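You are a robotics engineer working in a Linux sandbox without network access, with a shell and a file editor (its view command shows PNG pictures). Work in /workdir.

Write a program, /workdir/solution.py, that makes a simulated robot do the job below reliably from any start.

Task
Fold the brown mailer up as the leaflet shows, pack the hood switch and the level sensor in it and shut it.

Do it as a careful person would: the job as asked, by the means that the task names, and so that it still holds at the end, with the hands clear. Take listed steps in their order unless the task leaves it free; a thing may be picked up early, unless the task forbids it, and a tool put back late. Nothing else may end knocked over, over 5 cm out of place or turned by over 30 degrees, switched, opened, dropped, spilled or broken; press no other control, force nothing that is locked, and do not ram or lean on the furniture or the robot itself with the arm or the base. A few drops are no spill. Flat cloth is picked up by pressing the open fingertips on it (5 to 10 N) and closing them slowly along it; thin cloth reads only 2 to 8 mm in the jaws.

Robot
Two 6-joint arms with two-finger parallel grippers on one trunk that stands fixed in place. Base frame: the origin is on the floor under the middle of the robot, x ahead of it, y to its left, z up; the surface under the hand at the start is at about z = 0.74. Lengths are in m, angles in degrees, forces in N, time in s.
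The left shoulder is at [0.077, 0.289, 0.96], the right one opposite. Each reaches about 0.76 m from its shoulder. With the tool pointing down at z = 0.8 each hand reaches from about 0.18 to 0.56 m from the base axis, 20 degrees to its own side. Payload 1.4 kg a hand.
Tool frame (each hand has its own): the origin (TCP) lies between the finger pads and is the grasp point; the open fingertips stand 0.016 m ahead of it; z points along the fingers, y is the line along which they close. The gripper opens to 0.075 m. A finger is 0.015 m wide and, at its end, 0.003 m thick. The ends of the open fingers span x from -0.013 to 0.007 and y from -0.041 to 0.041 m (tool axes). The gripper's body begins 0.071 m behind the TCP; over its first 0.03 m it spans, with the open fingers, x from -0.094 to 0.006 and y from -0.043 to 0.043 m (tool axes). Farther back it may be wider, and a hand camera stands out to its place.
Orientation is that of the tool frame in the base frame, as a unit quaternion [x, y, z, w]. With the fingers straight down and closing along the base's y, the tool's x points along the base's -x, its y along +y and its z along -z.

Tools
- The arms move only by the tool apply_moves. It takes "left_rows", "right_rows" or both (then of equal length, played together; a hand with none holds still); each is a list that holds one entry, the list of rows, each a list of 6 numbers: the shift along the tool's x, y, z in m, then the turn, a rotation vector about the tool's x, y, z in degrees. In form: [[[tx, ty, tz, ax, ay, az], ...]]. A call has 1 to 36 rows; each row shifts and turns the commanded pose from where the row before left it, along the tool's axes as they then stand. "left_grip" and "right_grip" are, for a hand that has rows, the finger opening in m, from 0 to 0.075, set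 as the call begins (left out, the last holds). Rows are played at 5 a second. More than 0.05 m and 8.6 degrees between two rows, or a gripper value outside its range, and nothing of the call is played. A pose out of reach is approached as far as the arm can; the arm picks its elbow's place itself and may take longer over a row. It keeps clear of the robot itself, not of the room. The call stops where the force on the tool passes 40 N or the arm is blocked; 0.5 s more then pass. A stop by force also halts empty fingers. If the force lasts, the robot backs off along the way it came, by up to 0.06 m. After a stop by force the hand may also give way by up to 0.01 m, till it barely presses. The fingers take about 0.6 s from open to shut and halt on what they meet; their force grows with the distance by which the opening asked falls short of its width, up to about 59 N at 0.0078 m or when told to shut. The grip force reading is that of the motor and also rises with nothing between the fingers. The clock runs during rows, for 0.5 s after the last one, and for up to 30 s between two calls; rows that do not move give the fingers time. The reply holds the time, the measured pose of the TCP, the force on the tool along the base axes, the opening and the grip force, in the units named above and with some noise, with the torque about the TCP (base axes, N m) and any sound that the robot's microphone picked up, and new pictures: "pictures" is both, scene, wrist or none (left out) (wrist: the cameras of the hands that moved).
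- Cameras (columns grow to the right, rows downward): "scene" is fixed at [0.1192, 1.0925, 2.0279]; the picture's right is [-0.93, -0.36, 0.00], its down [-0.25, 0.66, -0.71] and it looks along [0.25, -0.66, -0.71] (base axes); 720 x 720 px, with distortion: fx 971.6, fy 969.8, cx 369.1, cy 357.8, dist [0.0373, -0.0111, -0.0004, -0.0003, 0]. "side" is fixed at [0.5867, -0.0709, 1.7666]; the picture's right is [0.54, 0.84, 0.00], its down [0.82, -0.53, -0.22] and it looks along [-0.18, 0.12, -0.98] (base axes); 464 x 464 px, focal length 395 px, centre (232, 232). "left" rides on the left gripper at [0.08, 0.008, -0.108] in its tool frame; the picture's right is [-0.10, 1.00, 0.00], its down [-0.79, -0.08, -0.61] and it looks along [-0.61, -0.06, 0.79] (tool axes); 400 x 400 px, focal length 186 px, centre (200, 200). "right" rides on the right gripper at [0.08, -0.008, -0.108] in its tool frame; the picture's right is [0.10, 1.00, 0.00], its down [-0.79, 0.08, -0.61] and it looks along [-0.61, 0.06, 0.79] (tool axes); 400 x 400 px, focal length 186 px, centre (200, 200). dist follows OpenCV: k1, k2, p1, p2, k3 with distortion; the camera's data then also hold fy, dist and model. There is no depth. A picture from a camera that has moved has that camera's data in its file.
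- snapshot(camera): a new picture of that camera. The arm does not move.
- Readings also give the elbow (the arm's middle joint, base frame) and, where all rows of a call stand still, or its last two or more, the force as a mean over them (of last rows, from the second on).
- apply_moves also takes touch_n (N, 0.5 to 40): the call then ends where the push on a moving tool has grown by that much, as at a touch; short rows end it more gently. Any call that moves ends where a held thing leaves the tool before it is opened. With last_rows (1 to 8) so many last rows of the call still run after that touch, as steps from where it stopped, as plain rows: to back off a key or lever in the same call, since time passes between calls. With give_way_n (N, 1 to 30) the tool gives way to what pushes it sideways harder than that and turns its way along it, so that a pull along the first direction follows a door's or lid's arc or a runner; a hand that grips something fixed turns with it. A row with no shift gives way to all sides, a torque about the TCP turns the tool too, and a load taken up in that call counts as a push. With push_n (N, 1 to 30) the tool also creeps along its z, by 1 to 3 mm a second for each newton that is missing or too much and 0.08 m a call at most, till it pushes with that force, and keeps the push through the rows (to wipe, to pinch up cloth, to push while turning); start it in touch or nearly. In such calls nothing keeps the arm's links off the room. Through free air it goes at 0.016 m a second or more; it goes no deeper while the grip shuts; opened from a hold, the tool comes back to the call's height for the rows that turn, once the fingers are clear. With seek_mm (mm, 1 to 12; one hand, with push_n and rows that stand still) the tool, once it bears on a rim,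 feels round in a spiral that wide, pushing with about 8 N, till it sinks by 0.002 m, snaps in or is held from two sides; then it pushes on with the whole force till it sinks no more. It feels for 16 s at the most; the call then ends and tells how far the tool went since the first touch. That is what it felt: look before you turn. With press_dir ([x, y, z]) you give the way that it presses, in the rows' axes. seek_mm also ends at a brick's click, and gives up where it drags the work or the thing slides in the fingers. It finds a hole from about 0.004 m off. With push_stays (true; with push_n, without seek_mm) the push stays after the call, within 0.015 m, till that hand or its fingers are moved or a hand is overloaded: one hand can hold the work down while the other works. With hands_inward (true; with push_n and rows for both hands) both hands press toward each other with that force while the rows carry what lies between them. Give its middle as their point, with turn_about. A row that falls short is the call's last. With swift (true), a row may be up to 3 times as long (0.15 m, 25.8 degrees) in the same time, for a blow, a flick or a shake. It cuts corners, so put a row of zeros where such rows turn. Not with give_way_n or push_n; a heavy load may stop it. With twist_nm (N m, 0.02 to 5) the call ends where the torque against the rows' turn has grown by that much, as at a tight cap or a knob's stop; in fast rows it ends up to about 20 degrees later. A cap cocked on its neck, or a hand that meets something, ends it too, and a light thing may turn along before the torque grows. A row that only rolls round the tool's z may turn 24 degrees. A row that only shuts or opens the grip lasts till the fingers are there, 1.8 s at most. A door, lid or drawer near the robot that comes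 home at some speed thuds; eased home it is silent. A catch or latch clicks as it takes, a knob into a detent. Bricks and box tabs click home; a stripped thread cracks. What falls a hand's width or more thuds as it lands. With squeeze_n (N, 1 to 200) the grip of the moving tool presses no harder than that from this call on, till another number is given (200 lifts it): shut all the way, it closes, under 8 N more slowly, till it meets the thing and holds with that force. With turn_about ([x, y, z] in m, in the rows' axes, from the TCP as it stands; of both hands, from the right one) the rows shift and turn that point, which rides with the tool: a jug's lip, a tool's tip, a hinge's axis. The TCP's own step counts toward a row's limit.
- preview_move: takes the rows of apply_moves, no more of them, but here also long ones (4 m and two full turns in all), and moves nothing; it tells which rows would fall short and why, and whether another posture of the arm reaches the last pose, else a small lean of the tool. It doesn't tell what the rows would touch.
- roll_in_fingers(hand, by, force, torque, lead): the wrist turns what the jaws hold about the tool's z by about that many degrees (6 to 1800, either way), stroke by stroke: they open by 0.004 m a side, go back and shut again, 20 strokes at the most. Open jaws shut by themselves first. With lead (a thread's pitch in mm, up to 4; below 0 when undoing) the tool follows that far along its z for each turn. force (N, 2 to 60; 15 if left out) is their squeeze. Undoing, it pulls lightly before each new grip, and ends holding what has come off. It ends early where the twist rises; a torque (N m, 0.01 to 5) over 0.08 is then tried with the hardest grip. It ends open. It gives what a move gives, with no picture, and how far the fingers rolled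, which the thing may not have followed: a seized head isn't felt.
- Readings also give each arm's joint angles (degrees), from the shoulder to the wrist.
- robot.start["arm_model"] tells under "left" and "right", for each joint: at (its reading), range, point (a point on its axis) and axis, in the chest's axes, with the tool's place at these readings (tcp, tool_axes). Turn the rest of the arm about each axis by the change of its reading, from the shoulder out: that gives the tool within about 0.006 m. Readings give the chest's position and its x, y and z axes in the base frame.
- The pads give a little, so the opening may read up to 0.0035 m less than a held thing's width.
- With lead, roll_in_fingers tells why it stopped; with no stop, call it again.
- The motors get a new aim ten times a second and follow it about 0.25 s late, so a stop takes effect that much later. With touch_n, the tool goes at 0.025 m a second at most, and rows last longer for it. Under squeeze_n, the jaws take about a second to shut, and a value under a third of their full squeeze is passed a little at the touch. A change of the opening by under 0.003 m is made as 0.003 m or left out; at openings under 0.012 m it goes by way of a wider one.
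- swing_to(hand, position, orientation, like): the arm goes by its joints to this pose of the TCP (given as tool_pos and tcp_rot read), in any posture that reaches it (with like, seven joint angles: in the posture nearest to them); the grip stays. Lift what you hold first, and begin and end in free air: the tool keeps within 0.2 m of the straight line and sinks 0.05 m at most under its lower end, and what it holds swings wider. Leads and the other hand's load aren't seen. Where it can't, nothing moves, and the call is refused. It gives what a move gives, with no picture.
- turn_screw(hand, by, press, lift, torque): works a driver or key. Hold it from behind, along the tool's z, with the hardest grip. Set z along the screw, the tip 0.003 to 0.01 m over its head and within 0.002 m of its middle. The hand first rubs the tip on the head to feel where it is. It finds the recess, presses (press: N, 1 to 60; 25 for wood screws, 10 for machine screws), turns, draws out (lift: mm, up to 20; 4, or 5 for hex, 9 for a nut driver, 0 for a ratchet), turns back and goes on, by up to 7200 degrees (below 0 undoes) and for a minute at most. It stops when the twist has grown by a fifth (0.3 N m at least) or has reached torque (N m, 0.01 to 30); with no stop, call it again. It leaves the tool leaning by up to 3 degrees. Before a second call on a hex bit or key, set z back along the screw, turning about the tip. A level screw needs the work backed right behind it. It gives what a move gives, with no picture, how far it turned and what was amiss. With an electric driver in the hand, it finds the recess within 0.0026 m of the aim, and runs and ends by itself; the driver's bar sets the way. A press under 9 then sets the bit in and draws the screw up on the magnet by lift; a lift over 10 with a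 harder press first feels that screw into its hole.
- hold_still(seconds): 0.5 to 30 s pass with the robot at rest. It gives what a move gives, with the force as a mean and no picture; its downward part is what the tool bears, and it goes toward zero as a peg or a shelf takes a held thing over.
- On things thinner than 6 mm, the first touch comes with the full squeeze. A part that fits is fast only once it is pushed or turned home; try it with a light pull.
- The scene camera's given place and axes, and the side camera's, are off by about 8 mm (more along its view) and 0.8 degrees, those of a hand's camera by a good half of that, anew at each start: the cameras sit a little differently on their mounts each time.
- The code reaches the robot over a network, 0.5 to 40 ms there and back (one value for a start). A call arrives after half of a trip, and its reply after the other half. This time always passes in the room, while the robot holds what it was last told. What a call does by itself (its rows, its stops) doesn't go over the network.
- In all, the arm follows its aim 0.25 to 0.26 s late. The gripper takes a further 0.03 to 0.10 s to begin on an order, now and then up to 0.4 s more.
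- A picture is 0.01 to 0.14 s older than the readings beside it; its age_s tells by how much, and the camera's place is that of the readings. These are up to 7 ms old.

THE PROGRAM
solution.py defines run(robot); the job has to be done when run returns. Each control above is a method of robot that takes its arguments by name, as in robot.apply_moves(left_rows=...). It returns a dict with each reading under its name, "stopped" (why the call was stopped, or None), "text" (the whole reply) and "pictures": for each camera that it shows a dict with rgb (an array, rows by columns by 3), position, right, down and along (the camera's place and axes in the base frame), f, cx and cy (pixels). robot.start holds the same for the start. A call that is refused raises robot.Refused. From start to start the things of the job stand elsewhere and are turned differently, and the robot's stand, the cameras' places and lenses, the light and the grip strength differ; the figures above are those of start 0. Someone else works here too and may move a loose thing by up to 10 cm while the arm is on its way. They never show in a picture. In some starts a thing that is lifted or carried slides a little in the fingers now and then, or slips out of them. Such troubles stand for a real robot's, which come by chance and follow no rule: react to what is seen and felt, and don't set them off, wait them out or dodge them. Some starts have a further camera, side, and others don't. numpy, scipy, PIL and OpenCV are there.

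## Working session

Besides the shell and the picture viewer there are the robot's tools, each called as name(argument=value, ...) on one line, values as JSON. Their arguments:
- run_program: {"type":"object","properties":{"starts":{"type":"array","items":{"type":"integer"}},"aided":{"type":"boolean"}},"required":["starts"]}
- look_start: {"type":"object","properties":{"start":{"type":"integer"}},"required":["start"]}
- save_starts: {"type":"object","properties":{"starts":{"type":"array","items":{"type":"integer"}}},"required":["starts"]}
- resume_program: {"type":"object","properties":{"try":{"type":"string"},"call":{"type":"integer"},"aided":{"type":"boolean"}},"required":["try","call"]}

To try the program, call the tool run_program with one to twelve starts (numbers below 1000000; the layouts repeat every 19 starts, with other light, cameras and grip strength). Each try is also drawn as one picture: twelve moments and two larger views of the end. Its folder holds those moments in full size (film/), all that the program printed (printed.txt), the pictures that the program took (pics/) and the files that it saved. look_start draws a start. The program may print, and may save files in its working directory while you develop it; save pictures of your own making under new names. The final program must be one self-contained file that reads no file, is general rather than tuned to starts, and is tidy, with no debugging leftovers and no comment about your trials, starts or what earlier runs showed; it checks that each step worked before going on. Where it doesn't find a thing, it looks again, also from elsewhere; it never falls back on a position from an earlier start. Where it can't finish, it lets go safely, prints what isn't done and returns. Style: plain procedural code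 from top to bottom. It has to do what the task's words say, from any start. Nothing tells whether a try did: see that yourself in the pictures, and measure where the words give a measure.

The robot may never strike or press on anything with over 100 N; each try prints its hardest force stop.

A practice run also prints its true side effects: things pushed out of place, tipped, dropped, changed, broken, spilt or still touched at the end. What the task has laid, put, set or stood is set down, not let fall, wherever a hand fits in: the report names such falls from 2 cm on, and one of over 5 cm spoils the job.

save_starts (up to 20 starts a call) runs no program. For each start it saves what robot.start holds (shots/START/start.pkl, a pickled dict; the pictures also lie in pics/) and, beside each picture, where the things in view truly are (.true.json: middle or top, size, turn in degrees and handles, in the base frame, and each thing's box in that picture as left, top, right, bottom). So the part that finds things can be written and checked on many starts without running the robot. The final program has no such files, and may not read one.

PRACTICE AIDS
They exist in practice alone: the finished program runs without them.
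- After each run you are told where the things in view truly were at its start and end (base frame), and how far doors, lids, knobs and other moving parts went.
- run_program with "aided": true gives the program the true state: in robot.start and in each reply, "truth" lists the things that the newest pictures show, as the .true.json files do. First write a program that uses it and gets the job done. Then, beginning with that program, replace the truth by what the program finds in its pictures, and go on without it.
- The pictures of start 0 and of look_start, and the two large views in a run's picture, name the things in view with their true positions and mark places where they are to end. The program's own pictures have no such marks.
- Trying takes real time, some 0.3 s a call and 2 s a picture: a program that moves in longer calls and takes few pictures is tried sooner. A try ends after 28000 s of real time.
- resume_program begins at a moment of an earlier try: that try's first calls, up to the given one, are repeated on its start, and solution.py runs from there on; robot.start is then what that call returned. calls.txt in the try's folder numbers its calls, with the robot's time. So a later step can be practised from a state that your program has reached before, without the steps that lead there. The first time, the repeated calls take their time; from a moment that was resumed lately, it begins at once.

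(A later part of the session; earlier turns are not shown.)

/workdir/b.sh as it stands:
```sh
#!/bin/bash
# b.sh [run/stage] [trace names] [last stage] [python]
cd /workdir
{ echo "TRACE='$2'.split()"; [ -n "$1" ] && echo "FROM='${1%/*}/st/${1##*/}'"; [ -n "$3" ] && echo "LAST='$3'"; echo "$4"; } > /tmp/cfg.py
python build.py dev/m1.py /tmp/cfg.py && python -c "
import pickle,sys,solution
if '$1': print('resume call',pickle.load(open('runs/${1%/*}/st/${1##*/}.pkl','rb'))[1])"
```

```bash
cd /workdir && cat src/00_maths.py src/10_arm.py src/20_model.py
```

```text
"""Folds the brown mailer, packs the hood switch and the level sensor in it and shuts it.

Lengths are in m and angles in degrees; only joint angles and rotation vectors are in radians.
The mailer's frame lies on the table under the middle of its base, x toward the lid, y to its left.
"""
from types import SimpleNamespace

import cv2
import numpy as np
from scipy.linalg import block_diag
from scipy.spatial.transform import Rotation

X, Y, Z = np.eye(3)
HANDS = ('left', 'right')
SIDE = {'left': 1, 'right': -1}
OTHER = {'left': 'right', 'right': 'left'}
TABLE = 0.74
DOWN = np.diag([-1.0, 1.0, -1.0])
TIP = np.array([0.003, 0, 0.016])
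PALM = np.array([0.006, 0, -0.08])

S = SimpleNamespace()


class Trouble(Exception):
    """A step has gone wrong."""


# ---------------------------------------------------------------- poses

def pose(p=(0, 0, 0), R=np.eye(3)):
    T = np.zeros(np.shape(R)[:-2] + (4, 4))
    T[..., :3, :3], T[..., :3, 3], T[..., 3, 3] = R, p, 1
    return T


def inv(T):
    return pose(-T[:3, :3].T @ T[:3, 3], T[:3, :3].T)


def tf(T, points):
    return np.asarray(points) @ T[:3, :3].T + T[:3, 3]


def unit(v):
    return v / (np.linalg.norm(v, axis=-1, keepdims=True) + 1e-12)


def cs(a):
    return np.array([np.cos(np.radians(a)), np.sin(np.radians(a))])


def turn(axis, a):
    """Rotation about a unit axis; an array of angles gives an array of rotations."""
    K = np.cross(np.eye(3), axis)
    c, s = cs(a)[..., None, None]
    return np.eye(3) + s * K + (1 - c) * K @ K


def from_vector(w):
    return Rotation.from_rotvec(w).as_matrix()


def about(p, axis, a):
    R = turn(axis, a)
    return pose(p - R @ p, R)


def gap(A, B):
    """Shift and rotation vector that lead from B to A."""
    return np.r_[A[:3, 3] - B[:3, 3], Rotation.from_matrix(A[:3, :3] @ B[:3, :3].T).as_rotvec()]


def moved(T, e):
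    return pose(T[:3, 3] + e[:3], from_vector(e[3:]) @ T[:3, :3])


def between(A, B, step=0.048, angle=8.4, least=1):
    """Poses from A (left out) to B, no farther apart than the step and the angle."""
    e = gap(B, A)
    n = int(np.ceil(max(np.linalg.norm(e[:3]) / step, np.degrees(np.linalg.norm(e[3:])) / angle, least, 1)))
    return [moved(A, e * k / n) for k in range(1, n + 1)]


def on_table(x, y, yaw):
    return pose(np.stack([x, y, TABLE + 0 * x], -1), turn(Z, yaw))


def spot_of(T):
    return np.r_[T[:2, 3], np.degrees(np.arctan2(T[1, 0], T[0, 0]))]


def lean(*parts):
    """Direction of a tool that leans from upright toward each (direction, angle)."""
    return unit(-Z - sum(d * np.tan(np.radians(a)) for d, a in parts))


def facing(z, y, camera):
    """Tool axes: fingers along z, closing along y, the hand's camera toward that side."""
    y = unit(y) * np.sign(np.cross(y, z) @ camera)
    return np.c_[np.cross(y, unit(z)), y, unit(z)]


def tool_at(p, R, tip=TIP):
    return pose(p - R @ tip, R)


def finger(R, toward, width, x=0.004):
    """Tip of the finger that lies toward that direction, in the tool's axes."""
    return np.array([x, np.sign(R[:, 1] @ toward) * width / 2, TIP[2]])
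# ---------------------------------------------------------------- arms

# The left arm with its joints at STRAIGHT; the right arm is its mirror image.
STRAIGHT = np.radians([0, 0, 90, 0, 90, 0])
LINKS = np.array([[0.06, 0.3, 0.96], [0.02, 0, 0], [0, 0, 0.264], [0.245, 0, 0.06], [0.074, 0, 0], [0, 0, 0]])
AXES = (-Z, Y, Y, Y, Z, -X)
WRIST = np.array([-0.044, 0, -0.1663])
LIMITS = np.radians([[-148, -88, 28, -88, 2, -118], [173, 118, 175, 88, 178, 118]])
STIFFNESS = np.array([80, 80, 80, 10, 10, 10.0])
BACKLASH = np.radians([0.19, 0.09, 0.02, 0.07, 0.13, 0.09])
USUAL_ERRORS = np.array([0.3, 0.12, 0.15, 2.5, 1.2, 2.3, 1.2, 3, 0.8, 0.2, 0.2, 0.05, 0.6, 0.6, 0.6, 0.5, 0.5, 0.5])
PARK = {hand: pose([0.3, SIDE[hand] * 0.36, 0.97], DOWN) for hand in HANDS}


def mirrored(hand, T):
    m = np.array([1, SIDE[hand], 1, 1])
    return T * m * m[:, None]


def links(hand, q):
    """Frames of the six joints and of the tool."""
    frames = [np.eye(4)]
    for i in range(6):
        frames.append(frames[-1] @ pose(LINKS[i], turn(AXES[i], np.degrees(q[..., i] - STRAIGHT[i]))))
    frames.append(frames[-1] @ pose(R=turn(Y, 90)) @ pose(-WRIST))
    return [mirrored(hand, T) for T in frames[1:]]


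def fk(hand, q):
    return links(hand, q)[-1]


def jacobian(hand, q):
    frames = links(hand, q)
    axes = np.array([T[:3, :3] @ (a * [SIDE[hand], 1, SIDE[hand]]) for T, a in zip(frames, AXES)])
    arms = np.array([frames[-1][:3, 3] - T[:3, 3] for T in frames[:-1]])
    return np.c_[np.cross(axes, arms), axes].T


def ik(hand, T):
    """Joint angles for one pose or many; out of reach, the elbow is given as overstretched."""
    T = mirrored(hand, T)
    w = T[..., :3, 3] + T[..., :3, :3] @ WRIST - LINKS[0]
    bearing = np.arctan2(w[..., 1], w[..., 0])
    R = turn(Z, -np.degrees(bearing)) @ T[..., :3, :3]
    pitch = np.arctan2(-R[..., 2, 2], R[..., 0, 2])
    under = -np.sin(pitch)[..., None] * R[..., 0, :] - np.cos(pitch)[..., None] * R[..., 2, :]
    out = np.hypot(w[..., 0], w[..., 1]) - LINKS[1, 0] - LINKS[4, 0] * np.cos(pitch)
    up = w[..., 2] + LINKS[4, 0] * np.sin(pitch)
    far, upper, lower = np.hypot(out, up), LINKS[2, 2], np.linalg.norm(LINKS[3])
    rise = np.arccos(np.clip((upper ** 2 + far ** 2 - lower ** 2) / (2 * upper * far), -1, 1))
    fall = np.arccos(np.clip((lower ** 2 + far ** 2 - upper ** 2) / (2 * lower * far), -1, 1))
    shoulder = np.arctan2(out, up) - rise
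    elbow = np.arctan2(LINKS[3, 2], LINKS[3, 0]) + rise + fall - 10 * np.maximum(far - upper - lower, 0)
    return np.stack([-bearing, shoulder, elbow, pitch - shoulder - elbow + np.pi / 2,
                     np.arccos(np.clip(-R[..., 1, 2], -1, 1)), np.arctan2(under[..., 1], under[..., 0])], -1)


def spare(q):
    """Degrees that are left to the nearest joint stop; those of a stretching elbow are soon used up."""
    return np.degrees(np.minimum((q - LIMITS[0]) * [1, 1, 0.45, 1, 1, 1], LIMITS[1] - q).min(-1))


def trunk_room(points):
    """How far points keep from the shelf on the robot's trunk and from its shoulders."""
    x, y, z = np.moveaxis(points, -1, 0)
    return np.minimum(np.maximum(x - 0.165, z - 0.86), np.hypot(x - LINKS[0, 0], abs(y) - LINKS[0, 1]) - 0.08)


def burdens(q):
    """A measure of the torque that the arm's own weight puts on each joint."""
    frames = links('left', q)
    elbow, wrist, palm = frames[2][:3, 3], frames[3][:3, 3], tf(frames[-1], [-0.04, 0, -0.1])

    def lever(j, p):
        return np.cross(p - frames[j][:3, 3], frames[j][:3, :3] @ AXES[j])[2]

    return np.array([0, 0.9 * lever(1, elbow) + 0.8 * lever(1, wrist) + 1.2 * lever(1, palm),
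                     0.8 * lever(2, wrist) + 1.2 * lever(2, palm), 4 * lever(3, palm), 4 * lever(4, palm), 0])


def friction(q):
    """How far each joint trails its aim: the half width and the middle of its dead band."""
    burden = burdens(q)
    width = abs(burden) * [0, 1.25, 1, 1, 1, 0] + [0.44, 0.5, 0.6, 1.15, 1.03, 0.95]
    return np.radians(width), np.radians([0, -0.1 - 0.15 * burden[1], -0.18, 0, 0, 0])


def sag(q):
    return np.radians(burdens(q) * [0, 0.54, 0, 1.5, 1.4, 0])


def true_pose(hand, q):
    """Where the tool really is when its motors read q."""
    return S.stand[hand] @ fk(hand, q + S.offset[hand] + sag(q))


def reading_for(hand, T):
    """The motor angles, sag aside, that put the tool at one pose or many."""
    return ik(hand, inv(S.stand[hand]) @ T) - S.offset[hand]


def adjust(hand, errors):
    """Sets an arm's calibration from its errors, counted in their usual sizes.

    The readings make up for an offset of the wrist's pitch by a fixed shift.
    """
    offset, shift, tilt, seat, aim = np.split(errors * USUAL_ERRORS, [6, 9, 12, 15])
    side = np.array([1, SIDE[hand], 1])
    shift = (shift + offset[3] * np.array([4.2, -0.4, -0.65]) + [-1, 1.8, -0.4]) * side / 1000
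    tilt = from_vector(np.radians(tilt + [-0.13 * SIDE[hand], -1, 0]))
    S.errors[hand] = errors
    S.offset[hand] = np.radians(offset + [0, 0.5, -0.1, 0, 0, 0])
    S.stand[hand] = tool_at(LINKS[0] * side + shift, tilt, LINKS[0] * side)
    S.mount[hand] = tool_at(TIP + seat / 1000, from_vector(np.radians(aim))) @ S.seat[hand]


def read_pose(reply, hand):
    return pose(reply[hand + '_tool_pos'], Rotation.from_quat(reply[hand + '_tcp_rot']).as_matrix())


def camera_pose(picture):
    axes = np.c_[picture['right'], picture['down'], picture['along']]
    return pose(picture['position'], Rotation.from_matrix(axes).as_matrix())


def take(reply):
    S.reply = reply
    S.clicks += 'click' in str(reply.get('heard'))
    for hand in HANDS:
        S.read[hand] = ik(hand, read_pose(reply, hand))
        S.lag[hand] = ik(hand, S.command[hand]) - S.read[hand]
        width, middle = friction(S.read[hand])
        S.slack[hand] = -BACKLASH * np.clip((S.lag[hand] - middle) / width, -1, 1)


def begin(robot):
    S.robot, S.clicks, S.holds = robot, 0, dict.fromkeys(HANDS)
    S.read, S.lag, S.slack, S.errors, S.offset, S.stand, S.mount = ({} for _ in range(7))
    S.command = {hand: read_pose(robot.start, hand) for hand in HANDS}
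    S.load = {hand: np.zeros(6) for hand in HANDS}
    S.seat = {hand: inv(S.command[hand]) @ camera_pose(robot.start['pictures'][hand]) for hand in HANDS}
    for hand in HANDS:
        adjust(hand, 0 * USUAL_ERRORS)
    take(robot.start)


def joints(hand):
    return S.read[hand] + S.slack[hand]


def tool(hand):
    return true_pose(hand, joints(hand))


def opening(hand):
    return S.reply[hand + '_gripper_width']


def row(A, B):
    e = gap(inv(A) @ B, np.eye(4))
    return np.r_[e[:3], np.degrees(e[3:])].tolist()


def play(plan, **options):
    """Commands these poses, one a row. A stop drops the commands of both hands, so they are given anew."""
    stops = 0
    while any(plan.values()):
        n = max(map(len, plan.values()))
        whole = {hand: plan.get(hand) or [S.command[hand]] for hand in HANDS}
        whole = {hand: way + way[-1:] * (n - len(way)) for hand, way in whole.items()}
        rows = {hand + '_rows': [list(map(row, [S.command[hand]] + whole[hand], whole[hand][:36]))] for hand in plan}
        try:
            reply, options = S.robot.apply_moves(**rows, **options), {}
        except S.robot.Refused as refusal:
            raise Trouble(str(refusal))
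        stopped, short = reply['stopped'], 'out of reach' in reply['text']
        for hand in HANDS if stopped else plan:
            S.command[hand] = read_pose(reply, hand) if stopped or short else whole[hand][:36][-1]
        take(reply)
        stops += bool(stopped)
        if short or stops > 5 or (stopped and 'left the tool' not in stopped):
            S.load = {hand: np.zeros(6) for hand in HANDS}
            raise Trouble(stopped or 'a pose was out of reach')
        if stopped:
            done = min(int(stopped.split('row ')[1].split()[0]), n) - 1 if 'row ' in stopped else 0
            plan = {hand: between(S.command[hand], way[done]) + way[done + 1:] for hand, way in whole.items()}
        else:
            plan = {hand: whole[hand][36:] for hand in plan}


def aims(hand, way, step, angle):
    """Commands that take the soft arm along the way, a list of poses or of (pose, wrench)."""
    q, bore = joints(hand), S.load[hand]
    width, middle = friction(q)
    heading = np.clip((S.lag[hand] - middle - jacobian(hand, q).T @ bore / STIFFNESS) / width, -1, 1)
    here, commands = tool(hand), [S.command[hand]]
    for place in way:
        there, wrench = place if isinstance(place, tuple) else (place, np.zeros(6))
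        poses = between(here, there, step, angle, np.linalg.norm(wrench - bore) / 3)
        for i, T in enumerate(poses):
            wanted = reading_for(hand, T)
            change = wanted - sag(wanted) - q
            q = q + change
            if spare(q) < -12 or abs(change).max() > 1:
                raise Trouble('the %s hand cannot reach a pose' % hand)
            heading += np.clip(abs(change) / 0.002, 0, 1) * (np.sign(change) - heading)
            width, middle = friction(q)
            strain = jacobian(hand, q).T @ (bore + (wrench - bore) * (i + 1) / len(poses)) / STIFFNESS
            aim = fk(hand, np.clip(q + middle + (width + BACKLASH) * heading + strain, *LIMITS))
            aim[0, 3] += max(0, 0.003 - trunk_room(tf(aim, HAND)).min())
            commands += between(commands[-1], aim)
        here, bore = there, wrench
    S.load[hand] = bore
    return commands[1:]


def move(ways, step=0.04, angle=8, rest=0, width=None, squeeze=None):
    """Moves the hands along their ways; rest is the number of still rows at the end."""
    plan = {hand: aims(hand, way, step, angle) for hand, way in ways.items()}
    options = {} if width is None else {hand + '_grip': width for hand in plan}
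    if squeeze:
        options['squeeze_n'] = squeeze
    play({hand: commands + commands[-1:] * rest for hand, commands in plan.items()}, **options)


def park(hand):
    if np.linalg.norm(gap(tool(hand), PARK[hand])[:3]) > 0.03:
        move({hand: [PARK[hand]]})


def restate(hand):
    """Rows are steps from the commanded pose, which is unknown once one has fallen short; this sets it anew."""
    T = S.command[hand]
    try:
        take(S.robot.swing_to(hand=hand, position=T[:3, 3].tolist(), like=list(S.reply[hand + '_joint angles']),
                              orientation=Rotation.from_matrix(T[:3, :3]).as_quat().tolist()))
    except S.robot.Refused as refusal:
        raise Trouble(str(refusal))


def grip(hand, width=0, rows=2, squeeze=200):
    play({hand: [S.command[hand]] * rows}, squeeze_n=squeeze, **{hand + '_grip': width})


def let_go(hand, width, rows=2):
    """Takes the load off the arm and opens the fingers where they stand."""
    T = fk(hand, S.read[hand] + friction(joints(hand))[1])
    S.load[hand] = np.zeros(6)
    play({hand: between(S.command[hand], T) + [T] * rows}, squeeze_n=200, **{hand + '_grip': min(width, 0.075)})


def wait(seconds):
    take(S.robot.hold_still(seconds=seconds))
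# ---------------------------------------------------------------- the mailer and the hands as shapes

CARD = 0.0028
MID = CARD / 2


def both_sides(half):
    return half + [(u, -v) for u, v in half[::-1] if v]


# name: parent, direction away from the hinge, the hinge's place along it, outline in mm on the flat blank.
# The base has a hinge too: the mailer tips about its rear edge.
PANELS = {
    'base': (None, -X, -0.05, both_sides([(-49, 88), (49, 88)])),
    'front': ('base', -X, 0.049, both_sides([(-93, 0), (-95, 6), (-99, 10), (-104.2, 11.3), (-104.2, 85), (-49, 85)])),
    'back': ('base', X, 0.049, both_sides([(49, 85), (104.2, 85)])),
    'lid': ('back', X, 0.1042, both_sides([(104.2, 77), (198, 77)])),
    'tuck': ('lid', X, 0.198, both_sides([(198, 73), (228, 72.7), (238, 69.7), (245, 62.5), (247.7, 52)])),
}
EAR = [(52.3, 85), (52.3, 127), (56, 130.3), (86.5, 130.3), (101, 105), (102.3, 85)]
for _side, _sign in SIDE.items():
    for _name, _parent, _hinge, _outline in (
            ('front ear', 'front', 0.085, [(-u, v) for u, v in EAR[::-1]]),
            ('back ear', 'back', 0.085, EAR),
            ('wing', 'lid', 0.077,
             [(107, 77), (110.5, 90), (118, 101.5), (130, 113), (147, 123.5), (176, 123.5), (191.5, 77)]),
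            ('outer', 'base', 0.0882, [(-50.3, 88.2), (-50.3, 143.2), (50.3, 143.2), (50.3, 88.2)]),
            ('top', _side + ' outer', 0.1432, [(-46.2, 143.2), (-46.2, 150.2), (46.2, 150.2), (46.2, 143.2)]),
            ('inner', _side + ' top', 0.1502,
             [(-46, 150.2), (-43.5, 204), (-9, 204), (-8, 207), (8, 207), (9, 204), (43.5, 204), (46, 150.2)])):
        PANELS[_side + ' ' + _name] = (_parent, _sign * Y, _hinge, [(u, _sign * v) for u, v in _outline[::_sign]])
NAMES = list(PANELS)
OUTLINES = {name: np.array([(u, v, 0) for u, v in panel[3]]) / 1000 + Z * MID for name, panel in PANELS.items()}
HINGES = {name: (away * place + Z * MID, np.cross(away, Z)) for name, (_, away, place, _) in PANELS.items()}


def panel(name, angles):
    """Where the panel of the flat blank has gone, in the mailer's frame."""
    if name is None:
        return np.eye(4)
    return panel(PANELS[name][0], angles) @ about(*HINGES[name], angles.get(name, 0))


def panel_at(name, a):
    return panel(name, {**S.angles, name: a})


def block(xs, ys, zs):
    return np.array([(x, y, z) for x in xs for y in ys for z in zs])


def hand_blocks(width):
    """Corners of the convex parts of a hand, in the tool's axes: fingers, body, wrist, camera and its stalk."""
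    fingers = [np.vstack([block((back, 0.007), (s * width / 2, s * (width / 2 + thick)), (z,))
                          for z, back, thick in part])
               for s in (-1, 1) for part in (((0.016, -0.003, 0.003), (-0.026, -0.042, 0.012)),
                                             ((-0.026, -0.042, 0.012), (-0.05, -0.09, 0.028), (-0.071, -0.09, 0.028)))]
    return fingers + [block((-0.094, 0.006), (-0.048, 0.048), (-0.06, -0.09)),
                      block((-0.08, -0.008), (-0.036, 0.036), (-0.09, -0.205)),
                      block((0.065, 0.1), (-0.022, 0.022), (-0.095, -0.128)),
                      block((-0.01, 0.07), (-0.012, 0.012), (-0.11, -0.135))]


HAND = np.vstack(hand_blocks(0.03))
```

```bash
cd /workdir && cat src/50_work.py src/52_look.py src/53_hold.py src/55_plan.py; ./b.sh 104_start36/tuckr "sweep shut_lid"
```

```text
# ---------------------------------------------------------------- moves in the mailer's frame

def grasp(p, z, y, camera, x=0.0):
    return tool_at(np.array(p), facing(z, y, camera), np.array([x, 0, TIP[2]]))


def poke(hand, p, bearing, forward, outward):
    """Shut fingers at p that lean toward the front wall and the hand's own side, the camera on that bearing."""
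    z, camera = lean((-X, forward), (Y * SIDE[hand], outward)), np.r_[cs(bearing * SIDE[hand]), 0]
    return grasp(p, z, np.cross(z, camera), camera, TIP[0])


def push(G, force, point=None, torque=0):
    """The pose with a torque and a force that acts at that point, or else at the fingertips."""
    lever = (tf(G, TIP) if point is None else point) - G[:3, 3]
    return G, np.r_[force, np.cross(lever, force) + torque]


def in_room(place):
    G, wrench = place if isinstance(place, tuple) else (place, np.zeros(6))
    return S.M @ G, (wrench.reshape(2, 3) @ S.M[:3, :3].T).ravel()


def travel(hand, *way, width=None):
    """Through free air."""
    move({hand: map(in_room, way)}, width=width, squeeze=None if width is None else 200)


def go(hand, *way, step=0.012, angle=6, rest=1, width=None, squeeze=None):
    """At the work."""
    move({hand: map(in_room, way)}, step, angle, rest, width, squeeze)


def local(hand):
    return inv(S.M) @ tool(hand)


def drawn_back(G, distance):
    return G @ pose(-Z * distance)


def compliance(hand, tip):
    """How far this point of the tool gives way to each N."""
    J = jacobian(hand, joints(hand))
    J = S.M[:3, :3].T @ (J[:3] + np.cross(J[3:].T, tool(hand)[:3, :3] @ tip).T)
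    return J / STIFFNESS @ J.T


def press(hand, G, width, force, point, high):
    travel(hand, pose(Z * (high + 0.04)) @ G, pose(Z * high) @ G, width=width)
    go(hand, pose(Z * 0.003) @ G)
    go(hand, *[push(pose(-Z * 0.001) @ G, -f * Z, point) for f in (2, force)], step=0.002)


def pinch(hand, what, rows=2):
    grip(hand, 0, rows)
    if opening(hand) > 0.005:
        grip(hand)
    if not 0.0012 < opening(hand) < 0.007:
        raise Trouble('the %s hand did not get hold of the %s' % (hand, what))
# ---------------------------------------------------------------- looking

def watch_pose(hand, from_front=False):
    """Beside the mailer or at its front; where that is hard to reach, squarer to the robot and nearer to it."""
    G = (poke(hand, [-0.04, SIDE[hand] * 0.115, 0.21], 150, 20, 14) if from_front
         else poke(hand, [-0.02, SIDE[hand] * 0.17, 0.16], 100, 5, 35))
    to_middle = gap(on_table(0.38, 0.0, 0), S.M)
    options = [moved(S.M, to_middle * share) @ G for share in (0, 0.25, 0.5, 0.75, 1)]
    return inv(S.M) @ max(options, key=lambda T: min(ease(hand, T), 6))


def views_of(free, twice):
    """Pictures of both hands, the free ones from beside the mailer and, if asked, from its front too."""
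    views = []
    for from_front in (True, False)[not twice:]:
        if free:
            move({hand: [S.M @ watch_pose(hand, from_front)] for hand in free}, rest=2, width=0.075, squeeze=200)
        views += [snap(hand) for hand in (free if from_front else HANDS)]
    return views


def look(*free, changed=(), twice=False):
    """Measures the mailer's place and its hinges, above all those that were just changed."""
    expected = S.M, S.angles
    if measure_mailer(views_of(free, twice), changed) < 0.55:
        S.M, S.angles = expected
        if measure_mailer(views_of(free, True), changed) < 0.45:
            S.M, S.angles = expected
            raise Trouble('the mailer does not look as it should')


def expect(name, least):
    if S.angles[name] < least:
        raise Trouble('the hinge "%s" stands at only %.0f degrees' % (name, S.angles[name]))


def measure_mailer(views, changed):
    """Fits the mailer where it should be and, if that fits poorly, wherever else it shows."""
    expected, fits = (S.M, S.angles), []
    for spread in (None, (0.03, 0.03, 12), (0.15, 0.15, 40)):
        S.M, S.angles = expected
        views = [develop(view) for view in views]
        if spread:
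            S.M = find_mailer(views, spread)
        fit(views, dict.fromkeys(changed, 10), (16, 11, 8, 5))
        for name in changed:
            S.angles = {**S.angles, name: scan(views, name)}
        share = fit(views, {}, (8, 5, 3, 3))
        fits.append((agreement(views, S.angles), share, S.M, S.angles))
        if share > 0.72:
            break
    _, share, S.M, S.angles = max(fits, key=lambda found: found[0])
    return share


def aimed(hand, x, y, z, inward, forward):
    return pose([x, SIDE[hand] * y, z], turn(Z, -SIDE[hand] * inward) @ turn(Y, -forward) @ DOWN)


def tour(stations):
    """Pictures of both hands from each pair of poses."""
    views = []
    for poses in stations:
        move({hand: [T] for hand, T in zip(HANDS, poses)}, rest=2, width=0.075, squeeze=200)
        views += [snap(hand) for hand in HANDS]
    return views


def survey():
    """Finds the blank, the table, the leaflet and the parts, and learns how the arms and their cameras are off."""
    S.brown, S.angles, S.fixed, views = {}, dict.fromkeys(NAMES, 0.0), {'base'}, []
    for stations in (((0.26, 0.2, 0.98, 0, 0), (0.32, 0.16, 1.04, 0, 25), (0.31, 0.36, 1.0, -20, 18)),
                     ((0.33, 0.3, 1.0, 40, 10), (0.4, 0.2, 1.02, 20, 25))):
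        views = learn_brown(views + tour([[aimed(hand, *station) for hand in HANDS] for station in stations]))
        for hand in HANDS:
            adjust(hand, 0 * USUAL_ERRORS)
            seat_camera(hand, [develop(view) for view in views if view.camera == hand])
        S.M = on_table(0.36, 0.0, 0)
        S.M = find_mailer([develop(view) for view in views[:4] + views[6:]], (0.2, 0.3, 70))
        share = calibrate(views, (45, 35, 25, 18, 12, 8, 5, 3))
        S.table = find_table([develop(view) for view in views])
        S.leaflet, plain = find_leaflet(views)
        if share > 0.7 and plain > 1.5:
            S.part = {name: max([spot_part(name, view) for view in views], key=lambda find: find[0])[1] for name in PARTS}
            return
    raise Trouble('the mailer and its leaflet were not found')


def calibrate_close():
    """Calibrates again in postures like those of the work."""
    stations = []
    for u, v, z, *angles in ((0.02, 0.16, 0.11, 110, 0, 10), (0, 0.17, 0.14, 90, 0, 38), (-0.04, 0.14, 0.1, 135, 28, 38),
                             (-0.06, 0.13, 0.13, 180, 28, 5), (-0.02, 0.12, 0.11, 210, 10, 35)):
        options = [[S.M @ poke(hand, [u + ahead, SIDE[hand] * v, z], *angles) for hand in HANDS]
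                   for ahead in (0, 0.04, 0.08)]
        stations += [poses for poses in options if min(map(ease, HANDS, poses)) > 15][:1]
    if calibrate(tour(stations), (20, 12, 8, 5, 3, 3)) < 0.7:
        raise Trouble('the flat mailer does not show clearly')
# ---------------------------------------------------------------- holding the mailer

def over_lid(hand, outward):
    """Tool axes on the flat blank that point from the tuck flap to the base and close across the card."""
    return facing(-X - Y * SIDE[hand] * np.tan(np.radians(outward)), Z, Y * SIDE[hand])


def lid_grasp(hand, a, outward=64):
    G = tool_at(np.array([0.124, SIDE[hand] * 0.066, MID]), over_lid(hand, outward), TIP * Z)
    return panel('back', {'back': a}) @ G


def beside_lid(hand, a):
    return pose([0, SIDE[hand] * 0.07, 0.015]) @ lid_grasp(hand, a, 54)


def side_grasp(hand):
    return grasp([-0.025, SIDE[hand] * 0.0847, 0.043], lean((-X, 48)), Y, -X, TIP[0])


def holding(hand):
    return [(hand, lid_grasp(hand, 88)), (hand, beside_lid(hand, 88))]


def holding_side(hand):
    return [(hand, side_grasp(hand)), (hand, pose([-0.02, 0, 0.04]) @ side_grasp(hand))]


def lid_borne(hand, force, a):
    """The hand on the lid sets the back wall to that angle and bears the mailer down."""
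    return push(lid_grasp(hand, a), -force * (Z + X / 9), np.array([0.049, SIDE[hand] * 0.035, 0.067]))


def side_borne(hand, force):
    return push(side_grasp(hand), -force * Z, np.array([-0.015, SIDE[hand] * 0.055, 0]))


def hold_lid(hand):
    travel(hand, beside_lid(hand, S.angles['back']), width=0.06)
    S.holds[hand] = 'lid'
    go(hand, lid_grasp(hand, S.angles['back']), step=0.015)
    pinch(hand, 'lid', 3)
    S.angles[hand + ' wing'] = -3


def hold_side(hand):
    G = side_grasp(hand)
    travel(hand, pose([0, SIDE[hand] * 0.05, 0.06]) @ G, pose(Z * 0.04) @ G, width=0.034)
    S.holds[hand] = 'side'
    go(hand, G)
    grip(hand, 0, 3, 30)
    if not 0.006 < opening(hand) < 0.014:
        raise Trouble('the %s hand did not get hold of the side wall' % hand)


def release(hand):
    """Lets go of the mailer and draws the hand clear of it."""
    held, S.holds[hand] = S.holds[hand], None
    if held is None:
        return
    go(hand, local(hand), rest=0)
    let_go(hand, 0.05 if held == 'lid' else 0.026)
    if held == 'lid':
        go(hand, beside_lid(hand, S.angles['back']), step=0.025, rest=0)
    else:
        go(hand, *[pose([-0.008, SIDE[hand] * v, z]) @ local(hand) for v, z in ((0, 0.038), (0.12, 0.06))],
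           step=0.025, rest=0)
# ---------------------------------------------------------------- where the work is done

FLOOR = block((-0.049, 0.049), (-0.088, 0.088), (0,))


def ease(hand, T):
    """How freely the hand takes each pose, in degrees to the joints' stops and mm to what stands about."""
    corners = HAND @ np.swapaxes(T[..., :3, :3], -1, -2) + T[..., None, :3, 3]
    room = np.minimum(trunk_room(corners) - 0.005, leaflet_room(corners))
    return np.minimum(spare(reading_for(hand, T)), room.min(-1) * 1000)


def corners_of(angles):
    return np.vstack([tf(panel(name, angles), OUTLINES[name]) for name in NAMES])


def softest(scores):
    return -3 * np.logaddexp.reduce(-np.array(scores) / 3)


def best_place(work):
    """Where the mailer best stands for this (hand, pose) list, how good that is, and how good its present place."""
    corners, here = corners_of(S.angles), spot_of(S.M)

    def score(tries):
        return softest(
            [ease(hand, on_table(*tries.T) @ G) for hand, G in work]
            + [leaflet_room(placed(here + part * (tries - here), corners)).min(1) * 1000 + 22 - 14 * part
               for part in (0.3, 0.65, 1)]
            + [table_room(placed(tries, FLOOR)).min(1) * 1000 + 12, 26 - np.linalg.norm((tries - [0.39, 0, 0]) * [60, 50, 0.25], axis=1)])

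    best, good = search(score, (0.38, 0, 0), (0.14, 0.17, 45), 2000)
    return on_table(*best), good, score(here[None])[0]


def drag(target):
    """Slides the flat blank under the fingertips of both hands."""
    def spot(hand, M, u, z):
        return tool_at(tf(M, [u, 0.108 * SIDE[hand], CARD + z]), turn(Z, -60 * SIDE[hand]) @ turn(Y, -15) @ DOWN)

    start, end = S.M, moved(S.M, 1.1 * gap(target, S.M))
    u = max((0, 0.075, 0.15) if max(S.angles.values()) < 8 else (0,),
            key=lambda u: min([12] + [ease(hand, spot(hand, M, u, 0)) for hand in HANDS for M in (start, end)]))
    move({hand: [spot(hand, start, u, z) for z in (0.09, 0.04)] for hand in HANDS}, width=0, squeeze=200)
    move({hand: [spot(hand, start, u, 0.003)] for hand in HANDS}, 0.012, rest=1)
    ways = {}
    for hand in HANDS:
        track = [spot(hand, M, u, -0.001) for M in [start] + between(start, end, 0.005, 3)]
        ways[hand] = [push(track[0], -f * Z) for f in (2, 4, 6, 8, 8)] + [
            push(B, 3.2 * unit((B - A)[:3, 3]) - 8 * Z) for A, B in zip(track, track[1:])]
    move(ways, rest=1)
    move({hand: [tool(hand), pose(Z * 0.05) @ tool(hand)] for hand in HANDS}, 0.03)
    S.M = target


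def lay_out():
    """Brings the blank to where its back wall can be raised, and tells by which hand."""
    look(*HANDS)
    plans = {hand: best_place(back_work(hand)) for hand in HANDS}
    hand = max(HANDS, key=lambda hand: plans[hand][1] - 20 * np.linalg.norm(gap(plans[hand][0], S.M)[:3]))
    slide(back_work(hand), 2.5)
    calibrate_close()
    return hand


def slide(work, slack):
    """Drags the blank until its place is, within this slack, the best for the work."""
    for _ in range(4):
        target, best, now = best_place(work)
        if now > best - slack:
            break
        drag(target)
        look(*HANDS)


def carry(hand, G, work):
    """The hand that holds the mailer at G sets it where the work is best done."""
    target, best, now = best_place(work)
    if now < best - 2:
        move({hand: [pose(Z * 0.002) @ tool(hand), target @ pose(Z * 0.002) @ G, target @ G]}, 0.015, 4, 1)
        S.M = target


def steady(hand, how, work, force=12):
    """The other hand holds the mailer down by its lid or its side wall, where this hand's work is best done."""
    holder = OTHER[hand]
    if S.holds[holder] != how or S.holds[hand]:
        release(hand)
        release(holder)
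        look(*HANDS)
        if how == 'lid':
            hold_lid(holder)
        else:
            hold_side(holder)
    borne = lid_borne(holder, force, 91 if 'back' in S.fixed else 88) if how == 'lid' else side_borne(holder, force)
    carry(holder, borne[0], work)
    go(holder, borne)
    S.angles['back'] = max(S.angles['back'], 88)
    look(hand)
resume call 372
```

resume_program(try="104_start36", call=372, aided=true)

```text
start 36: the program ran to its end; ended at 988 s after 346 calls; force stops 0; side effects: none; picture: runs/106_start36/film.png
truly, at the start (base frame, m): brown mailer middle [0.246, 0.059, 0.741], turned -80.0 degrees; hood switch middle [0.269, 0.34, 0.748], turned -92.0 degrees; brown mailer inside top [0.25, 0.059, 0.743], turned -80.0 degrees; level sensor middle [0.395, -0.221, 0.748], turned -101.0 degrees; brown mailer right back ear middle [0.338, -0.033, 0.741], turned to 0.0 degrees (shut 90.0, open 0.0); brown mailer right wall top middle [0.271, -0.086, 0.741], turned to -0.0 degrees (shut 90.0, open 0.0); brown mailer right inner wall middle [0.277, -0.116, 0.741], turned to -0.0 degrees (shut 90.0, open 0.0); brown mailer right outer wall middle [0.266, -0.056, 0.741], turned to -0.0 degrees (shut 90.0, open 0.0); brown mailer right lid wing middle [0.412, -0.011, 0.741], turned to 0.0 degrees (shut 90.0, open 0.0); brown mailer right front ear middle [0.19, -0.059, 0.741], turned to -0.0 degrees (shut 90.0, open 0.0); brown mailer back wall middle [0.322, 0.072, 0.741], turned to -0.0 degrees (shut 90.0, open 0.0); brown mailer left back ear middle [0.302, 0.176, 0.741], turned to 0.0 degrees (shut 90.0, open 0.0); brown mailer left lid wing middle [0.379, 0.18, 0.741], turned to 0.0 degrees (shut 90.0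, open 0.0); brown mailer lid middle [0.395, 0.085, 0.741], turned to -0.0 degrees (shut 90.0, open 0.0); brown mailer left wall top middle [0.221, 0.203, 0.741], turned to -0.0 degrees (shut 90.0, open 0.0); brown mailer left inner wall middle [0.216, 0.233, 0.741], turned to -0.0 degrees (shut 90.0, open 0.0)
truly, at the end (base frame, m): brown mailer middle [0.423, 0.081, 0.741], turned -72.0 degrees; level sensor middle [0.418, 0.042, 0.751], turned -15.0 degrees; brown mailer right wall top middle [0.448, 0.0, 0.796], turned to 92.6 degrees (shut 90.0, open 0.0); brown mailer right lid wing middle [0.445, 0.008, 0.81], turned to 91.1 degrees (shut 90.0, open 0.0); brown mailer right outer wall middle [0.449, -0.003, 0.769], turned to 89.5 degrees (shut 90.0, open 0.0); brown mailer right inner wall middle [0.447, 0.004, 0.77], turned to 86.7 degrees (shut 90.0, open 0.0); brown mailer tuck flap middle [0.378, 0.067, 0.844], turned to 64.0 degrees (shut 90.0, open 0.0); brown mailer left lid wing middle [0.399, 0.155, 0.81], turned to 90.3 degrees (shut 90.0, open 0.0); brown mailer lid middle [0.434, 0.085, 0.826], turned to 52.5 degrees (shut 90.0, open 0.0); brown mailer left wall top middle [0.397, 0.163, 0.797], turned to 87.6 degrees (shut 90.0, open 0.0); brown mailer front wall middle [0.376, 0.067, 0.769], turned to 90.6 degrees (shut 90.0, open 0.0); brown mailer left outer wall middle [0.396, 0.166, 0.769], turned to 89.5 degrees (shut 90.0, open 0.0); brown mailer back wall middle [0.469, 0.096, 0.769], turned to 89.6 degrees (shut 90.0, open 0.0); mailer leaflet middle [0.658, 0.161, 0.873], turned -81.0 degrees
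truly, parts that move: brown mailer right back ear turns from 90 (shut) to 0 (open) degrees: 0 at the start, 0 to 90 on the way, 89.6 at the end; brown mailer right wall top turns from 90 (shut) to 0 (open) degrees: -0 at the start, -0 to 92.7 on the way, 92.6 at the end; brown mailer right inner wall turns from 90 (shut) to 0 (open) degrees: -0 at the start, -0 to 89.8 on the way, 86.7 at the end; brown mailer right outer wall turns from 90 (shut) to 0 (open) degrees: -0 at the start, -0 to 90.4 on the way, 89.5 at the end; brown mailer right lid wing turns from 90 (shut) to 0 (open) degrees: 0 at the start, -1.2 to 163.9 on the way, 91.1 at the end; brown mailer right front ear turns from 90 (shut) to 0 (open) degrees: -0 at the start, -0 to 90 on the way, 89.4 at the end; brown mailer back wall turns from 90 (shut) to 0 (open) degrees: -0 at the start, -0 to 91.4 on the way, 89.6 at the end; brown mailer left back ear turns from 90 (shut) to 0 (open) degrees: 0 at the start, 0 to 89.4 on the way, 89.4 at the end
trying again, since the hinge "tuck" stands at only 38 degrees
trying again, since the hinge "lid" stands at only 53 degrees
trying again, since the right hand did not get hold of the side wall
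trying again, since the right hand did not get hold of the side wall
trying again, since the right hand did not get hold of the side wall
Not done: shutting the mailer, since the right hand did not get hold of the side wall.
```

```bash
cd /workdir && cut -c1-230 runs/106_start36/log.txt | head -120; cat dev/m1.py
```

```text
-- tuckr 372
#375 632s  0.81 [402 66 4] e[-1 1 0.0] tuck=-1/-11 lw=-3/-8 lt=88/90 rw=-1/-7
#383 642s  0.75 [410 -1 -3] e[-1 -0 0.6] tuck=-1/-10
#393 655s tuck 0.82 [404 -9 -5] e[-0 0 0.4] tuck=26/28 lw=1/-2
  #395 r [96 -23 213] [40 -23 213] L38 w56.0/0 F -11 -3 -5 
  #397 r [94 -28 178] [38 -28 177] L37 w56.0/0 F 13 4 2 
  #399 r [90 -29 176] [34 -28 174] L38 w55.6/0 F 12 3 3  tuck=38
  #401 r [84 -29 172] [29 -29 170] L38 w55.6/0 F 15 2 4  tuck=49
  #403 r [82 -29 170] [26 -29 168] L38 w55.6/0 F 12 2 5  tuck=56
  #405 r [78 -29 161] [22 -29 159] L38 w55.6/0 F 13 1 6  tuck=76
  #407 r [53 -30 136] [-3 -32 139] L37 w56.0/0 F 1 -1 6  tuck=97
  #409 r [53 -44 123] [-3 -44 126] L34 w56.0/0 F 6 4 1  tuck=51
  #411 r [64 -35 129] [8 -35 131] L36 w56.0/0 F -3 0 -4 
#417 676s tuck 0.82 [404 -9 -4] e[-1 -0 0.3] tuck=38/38
trying again, since the hinge "tuck" stands at only 38 degrees
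#431 692s lid,tuck,lid,tuck 0.84 [404 -9 -4] e[0 0 -0.0]
#434 697s  0.84 [404 -9 -4] e[0 -0 0.0]
#442 706s  0.79 [412 -35 -5] e[0 -1 0.3]
  #444 r [96 -28 217] [40 -28 216] L39 w56.0/0 F -11 -1 -4 
  #446 r [90 -29 182] [34 -30 182] L38 w56.0/0 F 12 4 3 
  #448 r [84 -31 176] [28 -31 176] L38 w56.0/0 F 12 3 1  tuck=49
  #450 r [75 -31 168] [19 -31 169] L38 w56.0/0 F 12 3 3  tuck=66
  #452 r [73 -31 162] [17 -31 162] L38 w56.0/0 F 12 4 3  tuck=77
  #454 r [72 -31 158] [16 -32 158] L38 w56.0/0 F 11 3 3  tuck=83
  #456 r [71 -31 154] [15 -31 154] L38 w56.0/0 F 11 3 5  tuck=90
  #458 r [72 -31 144] [16 -31 144] L38 w56.0/0 F 2 -1 6  tuck=107
  #460 r [72 -28 137] [16 -28 137] L39 w56.0/1 F -4 -2 5  tuck=117
#466 726s tuck 0.79 [412 -36 -5] e[-0 -0 0.3] tuck=60/53
-- wingr 466
#470 729s  0.76 [411 -35 -5] e[-1 1 0.6]
#480 741s rw 0.79 [410 -34 -5] e[-1 0 0.5] rw=24/22
  #482 r [107 -148 99] [51 -149 96] L73 w56.0/0 F -7 5 3 
  #484 r [94 -107 102] [38 -108 100] L75 w56.0/0 F 8 -4 -3 
  #486 r [90 -108 101] [35 -108 99] L74 w56.0/0 F 10 -4 -4  rw=33
  #488 r [84 -102 100] [28 -103 98] L74 w56.0/0 F 9 -5 -3  rw=49
  #490 r [79 -97 101] [24 -98 98] L74 w55.6/0 F 10 -5 -4  rw=60
  #492 r [76 -91 101] [20 -92 98] L74 w56.0/0 F 10 -4 -2  rw=73
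  #494 r [72 -85 100] [16 -86 98] L74 w56.0/0 F 9 -5 -3  rw=86
  #496 r [71 -77 99] [15 -78 97] L74 w56.0/0 F 5 -5 -1  rw=99
  #498 r [72 -70 100] [16 -71 97] L74 w56.0/0 F 2 -5 3  rw=112
  #500 r [74 -64 99] [18 -64 97] L74 w56.0/0 F -3 -4 3  rw=123
#511 768s rw 0.82 [409 -33 -5] e[0 -1 0.4] rw=91/88
-- wingl 511
#517 774s  0.81 [409 -33 -5] e[-1 -1 0.1]
#525 787s  0.81 [398 -22 18] e[-1 1 0.2]
#535 800s lw 0.81 [395 -22 20] e[1 -0 0.1] lw=24/24
  #537 l [44 148 95] [100 149 94] L73 w56.0/0 F -3 0 4 
  #539 l [40 110 96] [96 111 96] L74 w56.0/0 F 7 -2 -6 
  #541 l [30 104 97] [86 104 97] L74 w56.0/0 F 7 0 -5  lid=3 lw=43
  #543 l [25 98 97] [81 99 97] L73 w56.0/0 F 7 1 -6  lw=57
  #545 l [21 93 97] [77 94 97] L74 w56.0/0 F 3 4 4  lw=69
  #547 l [17 85 99] [73 85 99] L74 w56.0/0 F -1 5 1  lw=86
  #549 l [14 77 102] [70 77 102] L74 w56.0/0 F -2 6 4  lw=100
  #551 l [14 70 102] [70 69 103] L75 w56.0/0 F -4 7 5  lw=113
  #553 l [16 63 101] [72 63 101] L74 w56.0/0 F -4 6 3  lid=2 lw=123
#564 825s lw 0.81 [395 -22 20] e[-1 1 -0.1] lw=91/91
-- lidl 564
  #566 r [-27 -91 41] L48 w9.2/26 F 7 3 3 
  #568 l [-57 164 161] [17 177 159] L35 w74.8/0 F 6 -3 0 
#570 828s  0.81 [394 -23 20] e[-1 -0 -0.2]
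  #572 l [21 27 198] [70 27 198] L38 w49.6/0 F -6 7 -3 
  #574 l [12 31 144] [62 31 143] L38 w49.6/0 F 0 0 6  lid=6 tuck=103
  #576 l [15 31 142] [47 31 141] L38 w32.8/0 F 7 -6 3  tuck=109
  #578 l [-4 28 133] [33 28 125] L41 w38.4/2 F 8 -5 5  lid=12
  #580 l [-1 28 133] [31 28 125] L41 w33.6/2 F 7 -4 5  tuck=112
  #582 r [-27 -92 41] L48 w9.2/27 F 4 2 -4 
  #584 r [-27 -100 42] [-27 -74 41] L48 w26.0/0 F 0 0 -1 
  #586 r [-34 -225 102] [-33 -199 102] L48 w26.0/0 F 0 2 -7 
  #588 l [-15 28 121] [18 29 120] L39 w33.6/2 F 6 -2 4  lid=25
  #590 l [-29 28 104] [4 29 110] L40 w33.6/3 F 2 -4 5  lid=39
  #592 l [-42 30 82] [-10 29 93] L41 w33.6/3 F 0 0 6  lid=58 tuck=103
  #594 l [-46 27 79] [-16 27 94] L46 w33.6/3 F -1 1 10  tuck=100
  #596 l [-47 24 76] [-18 25 95] L51 w34.0/3 F -2 1 10 
  #598 l [-73 36 53] [-27 36 71] L42 w50.0/1 F -3 6 4  lid=79 tuck=64
  #600 l [-76 36 56] [-26 37 64] L38 w50.0/0 F -3 6 5  lid=84 tuck=56
  #602 l [-76 36 62] [-26 37 62] L38 w49.6/0 F -5 8 9  tuck=50
  #604 l [-78 36 60] [-28 37 61] L38 w49.6/0 F 2 2 14  lid=86 tuck=45
  #606 l [-79 37 59] [-29 38 59] L38 w50.0/1 F 1 4 18  tuck=42
  #609 l [-76 38 121] [-26 36 121] L38 w49.6/0 F -1 1 -6  lid=53 tuck=50
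  #612 l [-63 171 162] [11 182 160] L35 w74.8/0 F 4 -5 1 
#614 871s lid 0.76 [405 -25 21] e[-1 0 -0.3] tuck=50/93
trying again, since the hinge "lid" stands at only 53 degrees
#628 886s lid,tuck,lid,tuck 0.86 [405 -25 21] e[-0 -0 -0.2]
  #630 l [-57 164 161] [17 178 158] L35 w74.8/0 F 0 3 -4 
#632 892s  0.83 [405 -25 21] e[-1 -0 -0.2]
  #634 r [-32 -119 81] [-32 -85 81] L47 w34.4/0 F 1 -1 5  lid=54
  #636 r [-20 -125 59] [-20 -91 59] L52 w34.0/0 F 0 -3 8  lid=53 tuck=66
  #638 r [-28 -109 48] L51 w0.4/0 F 0 0 3  tuck=64
trying again, since the right hand did not get hold of the side wall
#652 914s lid,tuck,lid,tuck 0.90 [408 2 21] e[-0 0 -0.1]
  #654 l [-58 165 161] [16 178 158] L35 w74.8/0 F 4 -4 0 
#656 918s  0.85 [408 2 21] e[-0 -1 0.0]
  #658 r [-35 -115 80] [-35 -81 80] L47 w34.0/0 F -7 -3 2  lid=55 rw=94
  #660 r [-21 -124 59] [-20 -90 59] L52 w34.0/0 F -1 1 8  lid=52 tuck=67 rw=91
  #662 r [-28 -110 48] L50 w0.0/30 F 1 2 4  tuck=64
trying again, since the right hand did not get hold of the side wall
#676 940s lid,tuck,lid,tuck 0.86 [412 26 20] e[-0 0 -0.1]
  #678 l [-56 166 160] [17 179 157] L35 w74.8/0 F -1 -2 -5 
#680 944s  0.84 [412 26 20] e[0 -0 0.1]
  #682 r [-34 -115 79] [-35 -81 78] L47 w34.0/0 F -8 -4 3  lid=54 rw=94
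  #684 r [-22 -124 59] [-22 -90 59] L52 w34.0/0 F -1 0 8  lid=52 rw=91
  #686 r [-28 -108 49] L51 w0.0/25 F 1 1 5 
trying again, since the right hand did not get hold of the side wall
#700 966s lid,tuck,lid,tuck 0.85 [416 52 19] e[-0 0 -0.0]
  #702 l [-57 166 162] [17 179 159] L35 w74.8/0 F -5 1 -2 
#704 972s  0.82 [416 52 19] e[0 -0 -0.1]
  #706 r [-33 -116 78] [-34 -82 78] L47 w34.4/0 F -7 -4 3  lid=54 rw=93
  #708 r [-25 -123 59] [-25 -88 59] L52 w34.4/0 F -1 1 7  tuck=66 rw=91
  #710 r [-30 -108 49] L50 w0.0/42 F 0 -1 4  tuck=64
Not done: shutting the mailer, since the right hand did not get hold of the side wall.
import sys
def show(tag,share=0):
    if D.dry: return
    if not D.truth:
        A=S.angles;print('#%d %.0fs %s'%(D.n,S.reply['time_s'],tag),'%.2f'%share,'[%.0f %.0f %.0f]'%tuple(spot_of(S.M)*[1000,1000,1]),*['%s=%.0f'%(short(k),A[k]) for k in NAMES if abs(A[k]-D.last.get(k,0))>3]);D.last.update(A);return
    M,A=truth_state();e=spot_of(inv(M)@S.M);A={k:a for k,a in A.items() if k=='base' or D.truth[TRUE[k]]['n']>=D.n-3}
    print('#%d %.0fs %s'%(D.n,S.reply['time_s'],tag),'%.2f'%share,'[%.0f %.0f %.0f]'%tuple(spot_of(M)*[1000,1000,1]),'e[%.0f %.0f %.1f]'%(e[0]*1000,e[1]*1000,e[2]),
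      *['%s=%.0f/%.0f'%(short(k),A[k],S.angles[k]) for k in NAMES if k in A and (abs(A[k]-D.last.get(k,0))>2.5 or abs(A[k]-S.angles[k])>4)]);D.last.update(A)
D.last={};FROM=None;LAST=None;TRACE=();D.moves=[];D.kept={};BEFORE={}
def stack():
    f=sys._getframe(2);names=[]
    while f: names.append(f.f_code.co_name);f=f.f_back
    return names
_measure=measure_mailer
def measure_mailer(views,changed):
    if D.dry: return 1
    D.log.append(([v.n for v in views],[v.camera for v in views if v.shaky==1],changed));pickle.dump(D.log,open('looks.pkl','wb'))
    share=_measure(views,changed);show(','.join(map(short,changed)),share);return share
_play=play
def play(plan,**options):
    names=stack()
    try: _play(plan,**options)
    finally:
        if set(names)&set(TRACE) and not D.dry:
            h=list(plan)[0];snap(h);M,A=truth_state();G=inv(M)@tool(h);w=opening(h)
            print('  #%d'%D.n,h[0],*[str((tf(G,[.004,s*w/2,.016])*1000).round().astype(int).tolist()).replace(',','') for s in(-1,1)][:2 if w>.015 else 1],'L%.0f'%np.degrees(np.arccos(-G[2,2])),'w%.1f/%.0f'%(w*1000,S.reply[h+'_gripper_force']),'F',*np.round(S.reply[h+'_contact_force']@M[:3,:3]).astype(int),S.reply.get('heard') or '',
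              *['%s=%.0f'%(short(k),A[k]) for k in NAMES if k in A and abs(A[k]-D.last.get(k,0))>1.5]);D.last.update({k:A[k] for k in A if abs(A[k]-D.last.get(k,0))>1.5})
_move=move
def move(ways,*a,**k):
    ways={h:list(w) for h,w in ways.items()};before=dict(S.read);_move(ways,*a,**k)
    if D.dry: return
    for h,w in ways.items():
        T=w[-1][0] if isinstance(w[-1],tuple) else w[-1];q=reading_for(h,T)
        D.moves.append(dict(n=D.n,h=h,who=stack()[:3],want=q-sag(q),q=joints(h),before=before[h],lag=S.lag[h],load=S.load[h],e=tf(tool(h),TIP)-tf(T,TIP),w=opening(h),gf=S.reply[h+'_gripper_force'],F=S.reply[h+'_contact_force'],clicks=S.clicks))
    pickle.dump(D.moves,open('moves.pkl','wb'))
_insist=insist;_begin=begin;_run=run
class Enough(Exception): pass
def insist(step,*what,hinges=()):
    global FROM
    name=step.__name__.split('_')[-1]+''.join(w[0] for w in what)
    if FROM:
        if name!=FROM.split('/')[-1]: return S.kept[name]
        restore(D.robot,FROM+'.pkl');FROM=None;D.last=dict(S.angles)
    checkpoint(name);D.stage=name
    if not D.dry: print('--',name,D.n)
    if name in BEFORE: BEFORE[name]()
    if D.dry and name=='survey':
        vars(S).update({k:v for k,v in pickle.load(open('/tmp/S%d.pkl'%(D.start%19+19),'rb')).items() if k in('table','leaflet','M','angles','brown')});S.brown=dict(left=.5,right=.5);S.fixed={'base'}
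        S.part={k:on_table(*np.array(D.truth[k]['centre'][:2]),D.truth[k]['yaw']) for k in PARTS};return
    S.kept[name]=_insist(step,*what,hinges=hinges)
    if step is pack and not D.dry: print('labels',len(S.packed),round(S.packed.mean(),3))
    if name==LAST: raise Enough
    return S.kept[name]
def begin(robot):
    D.robot=robot
    if FROM: restore(robot,FROM+'.pkl')
    else: _begin(Proxy(robot));S.kept={}
def run(robot):
    try: _run(robot)
    except Enough: pass
    finally:
        if not D.dry:
            L=open('log.txt').read().split('\n');_print(*[l[:130] for l in L[:-2] if l.startswith('trying') or 'STOP' in l],L[-2][:160],sep='\n')
```

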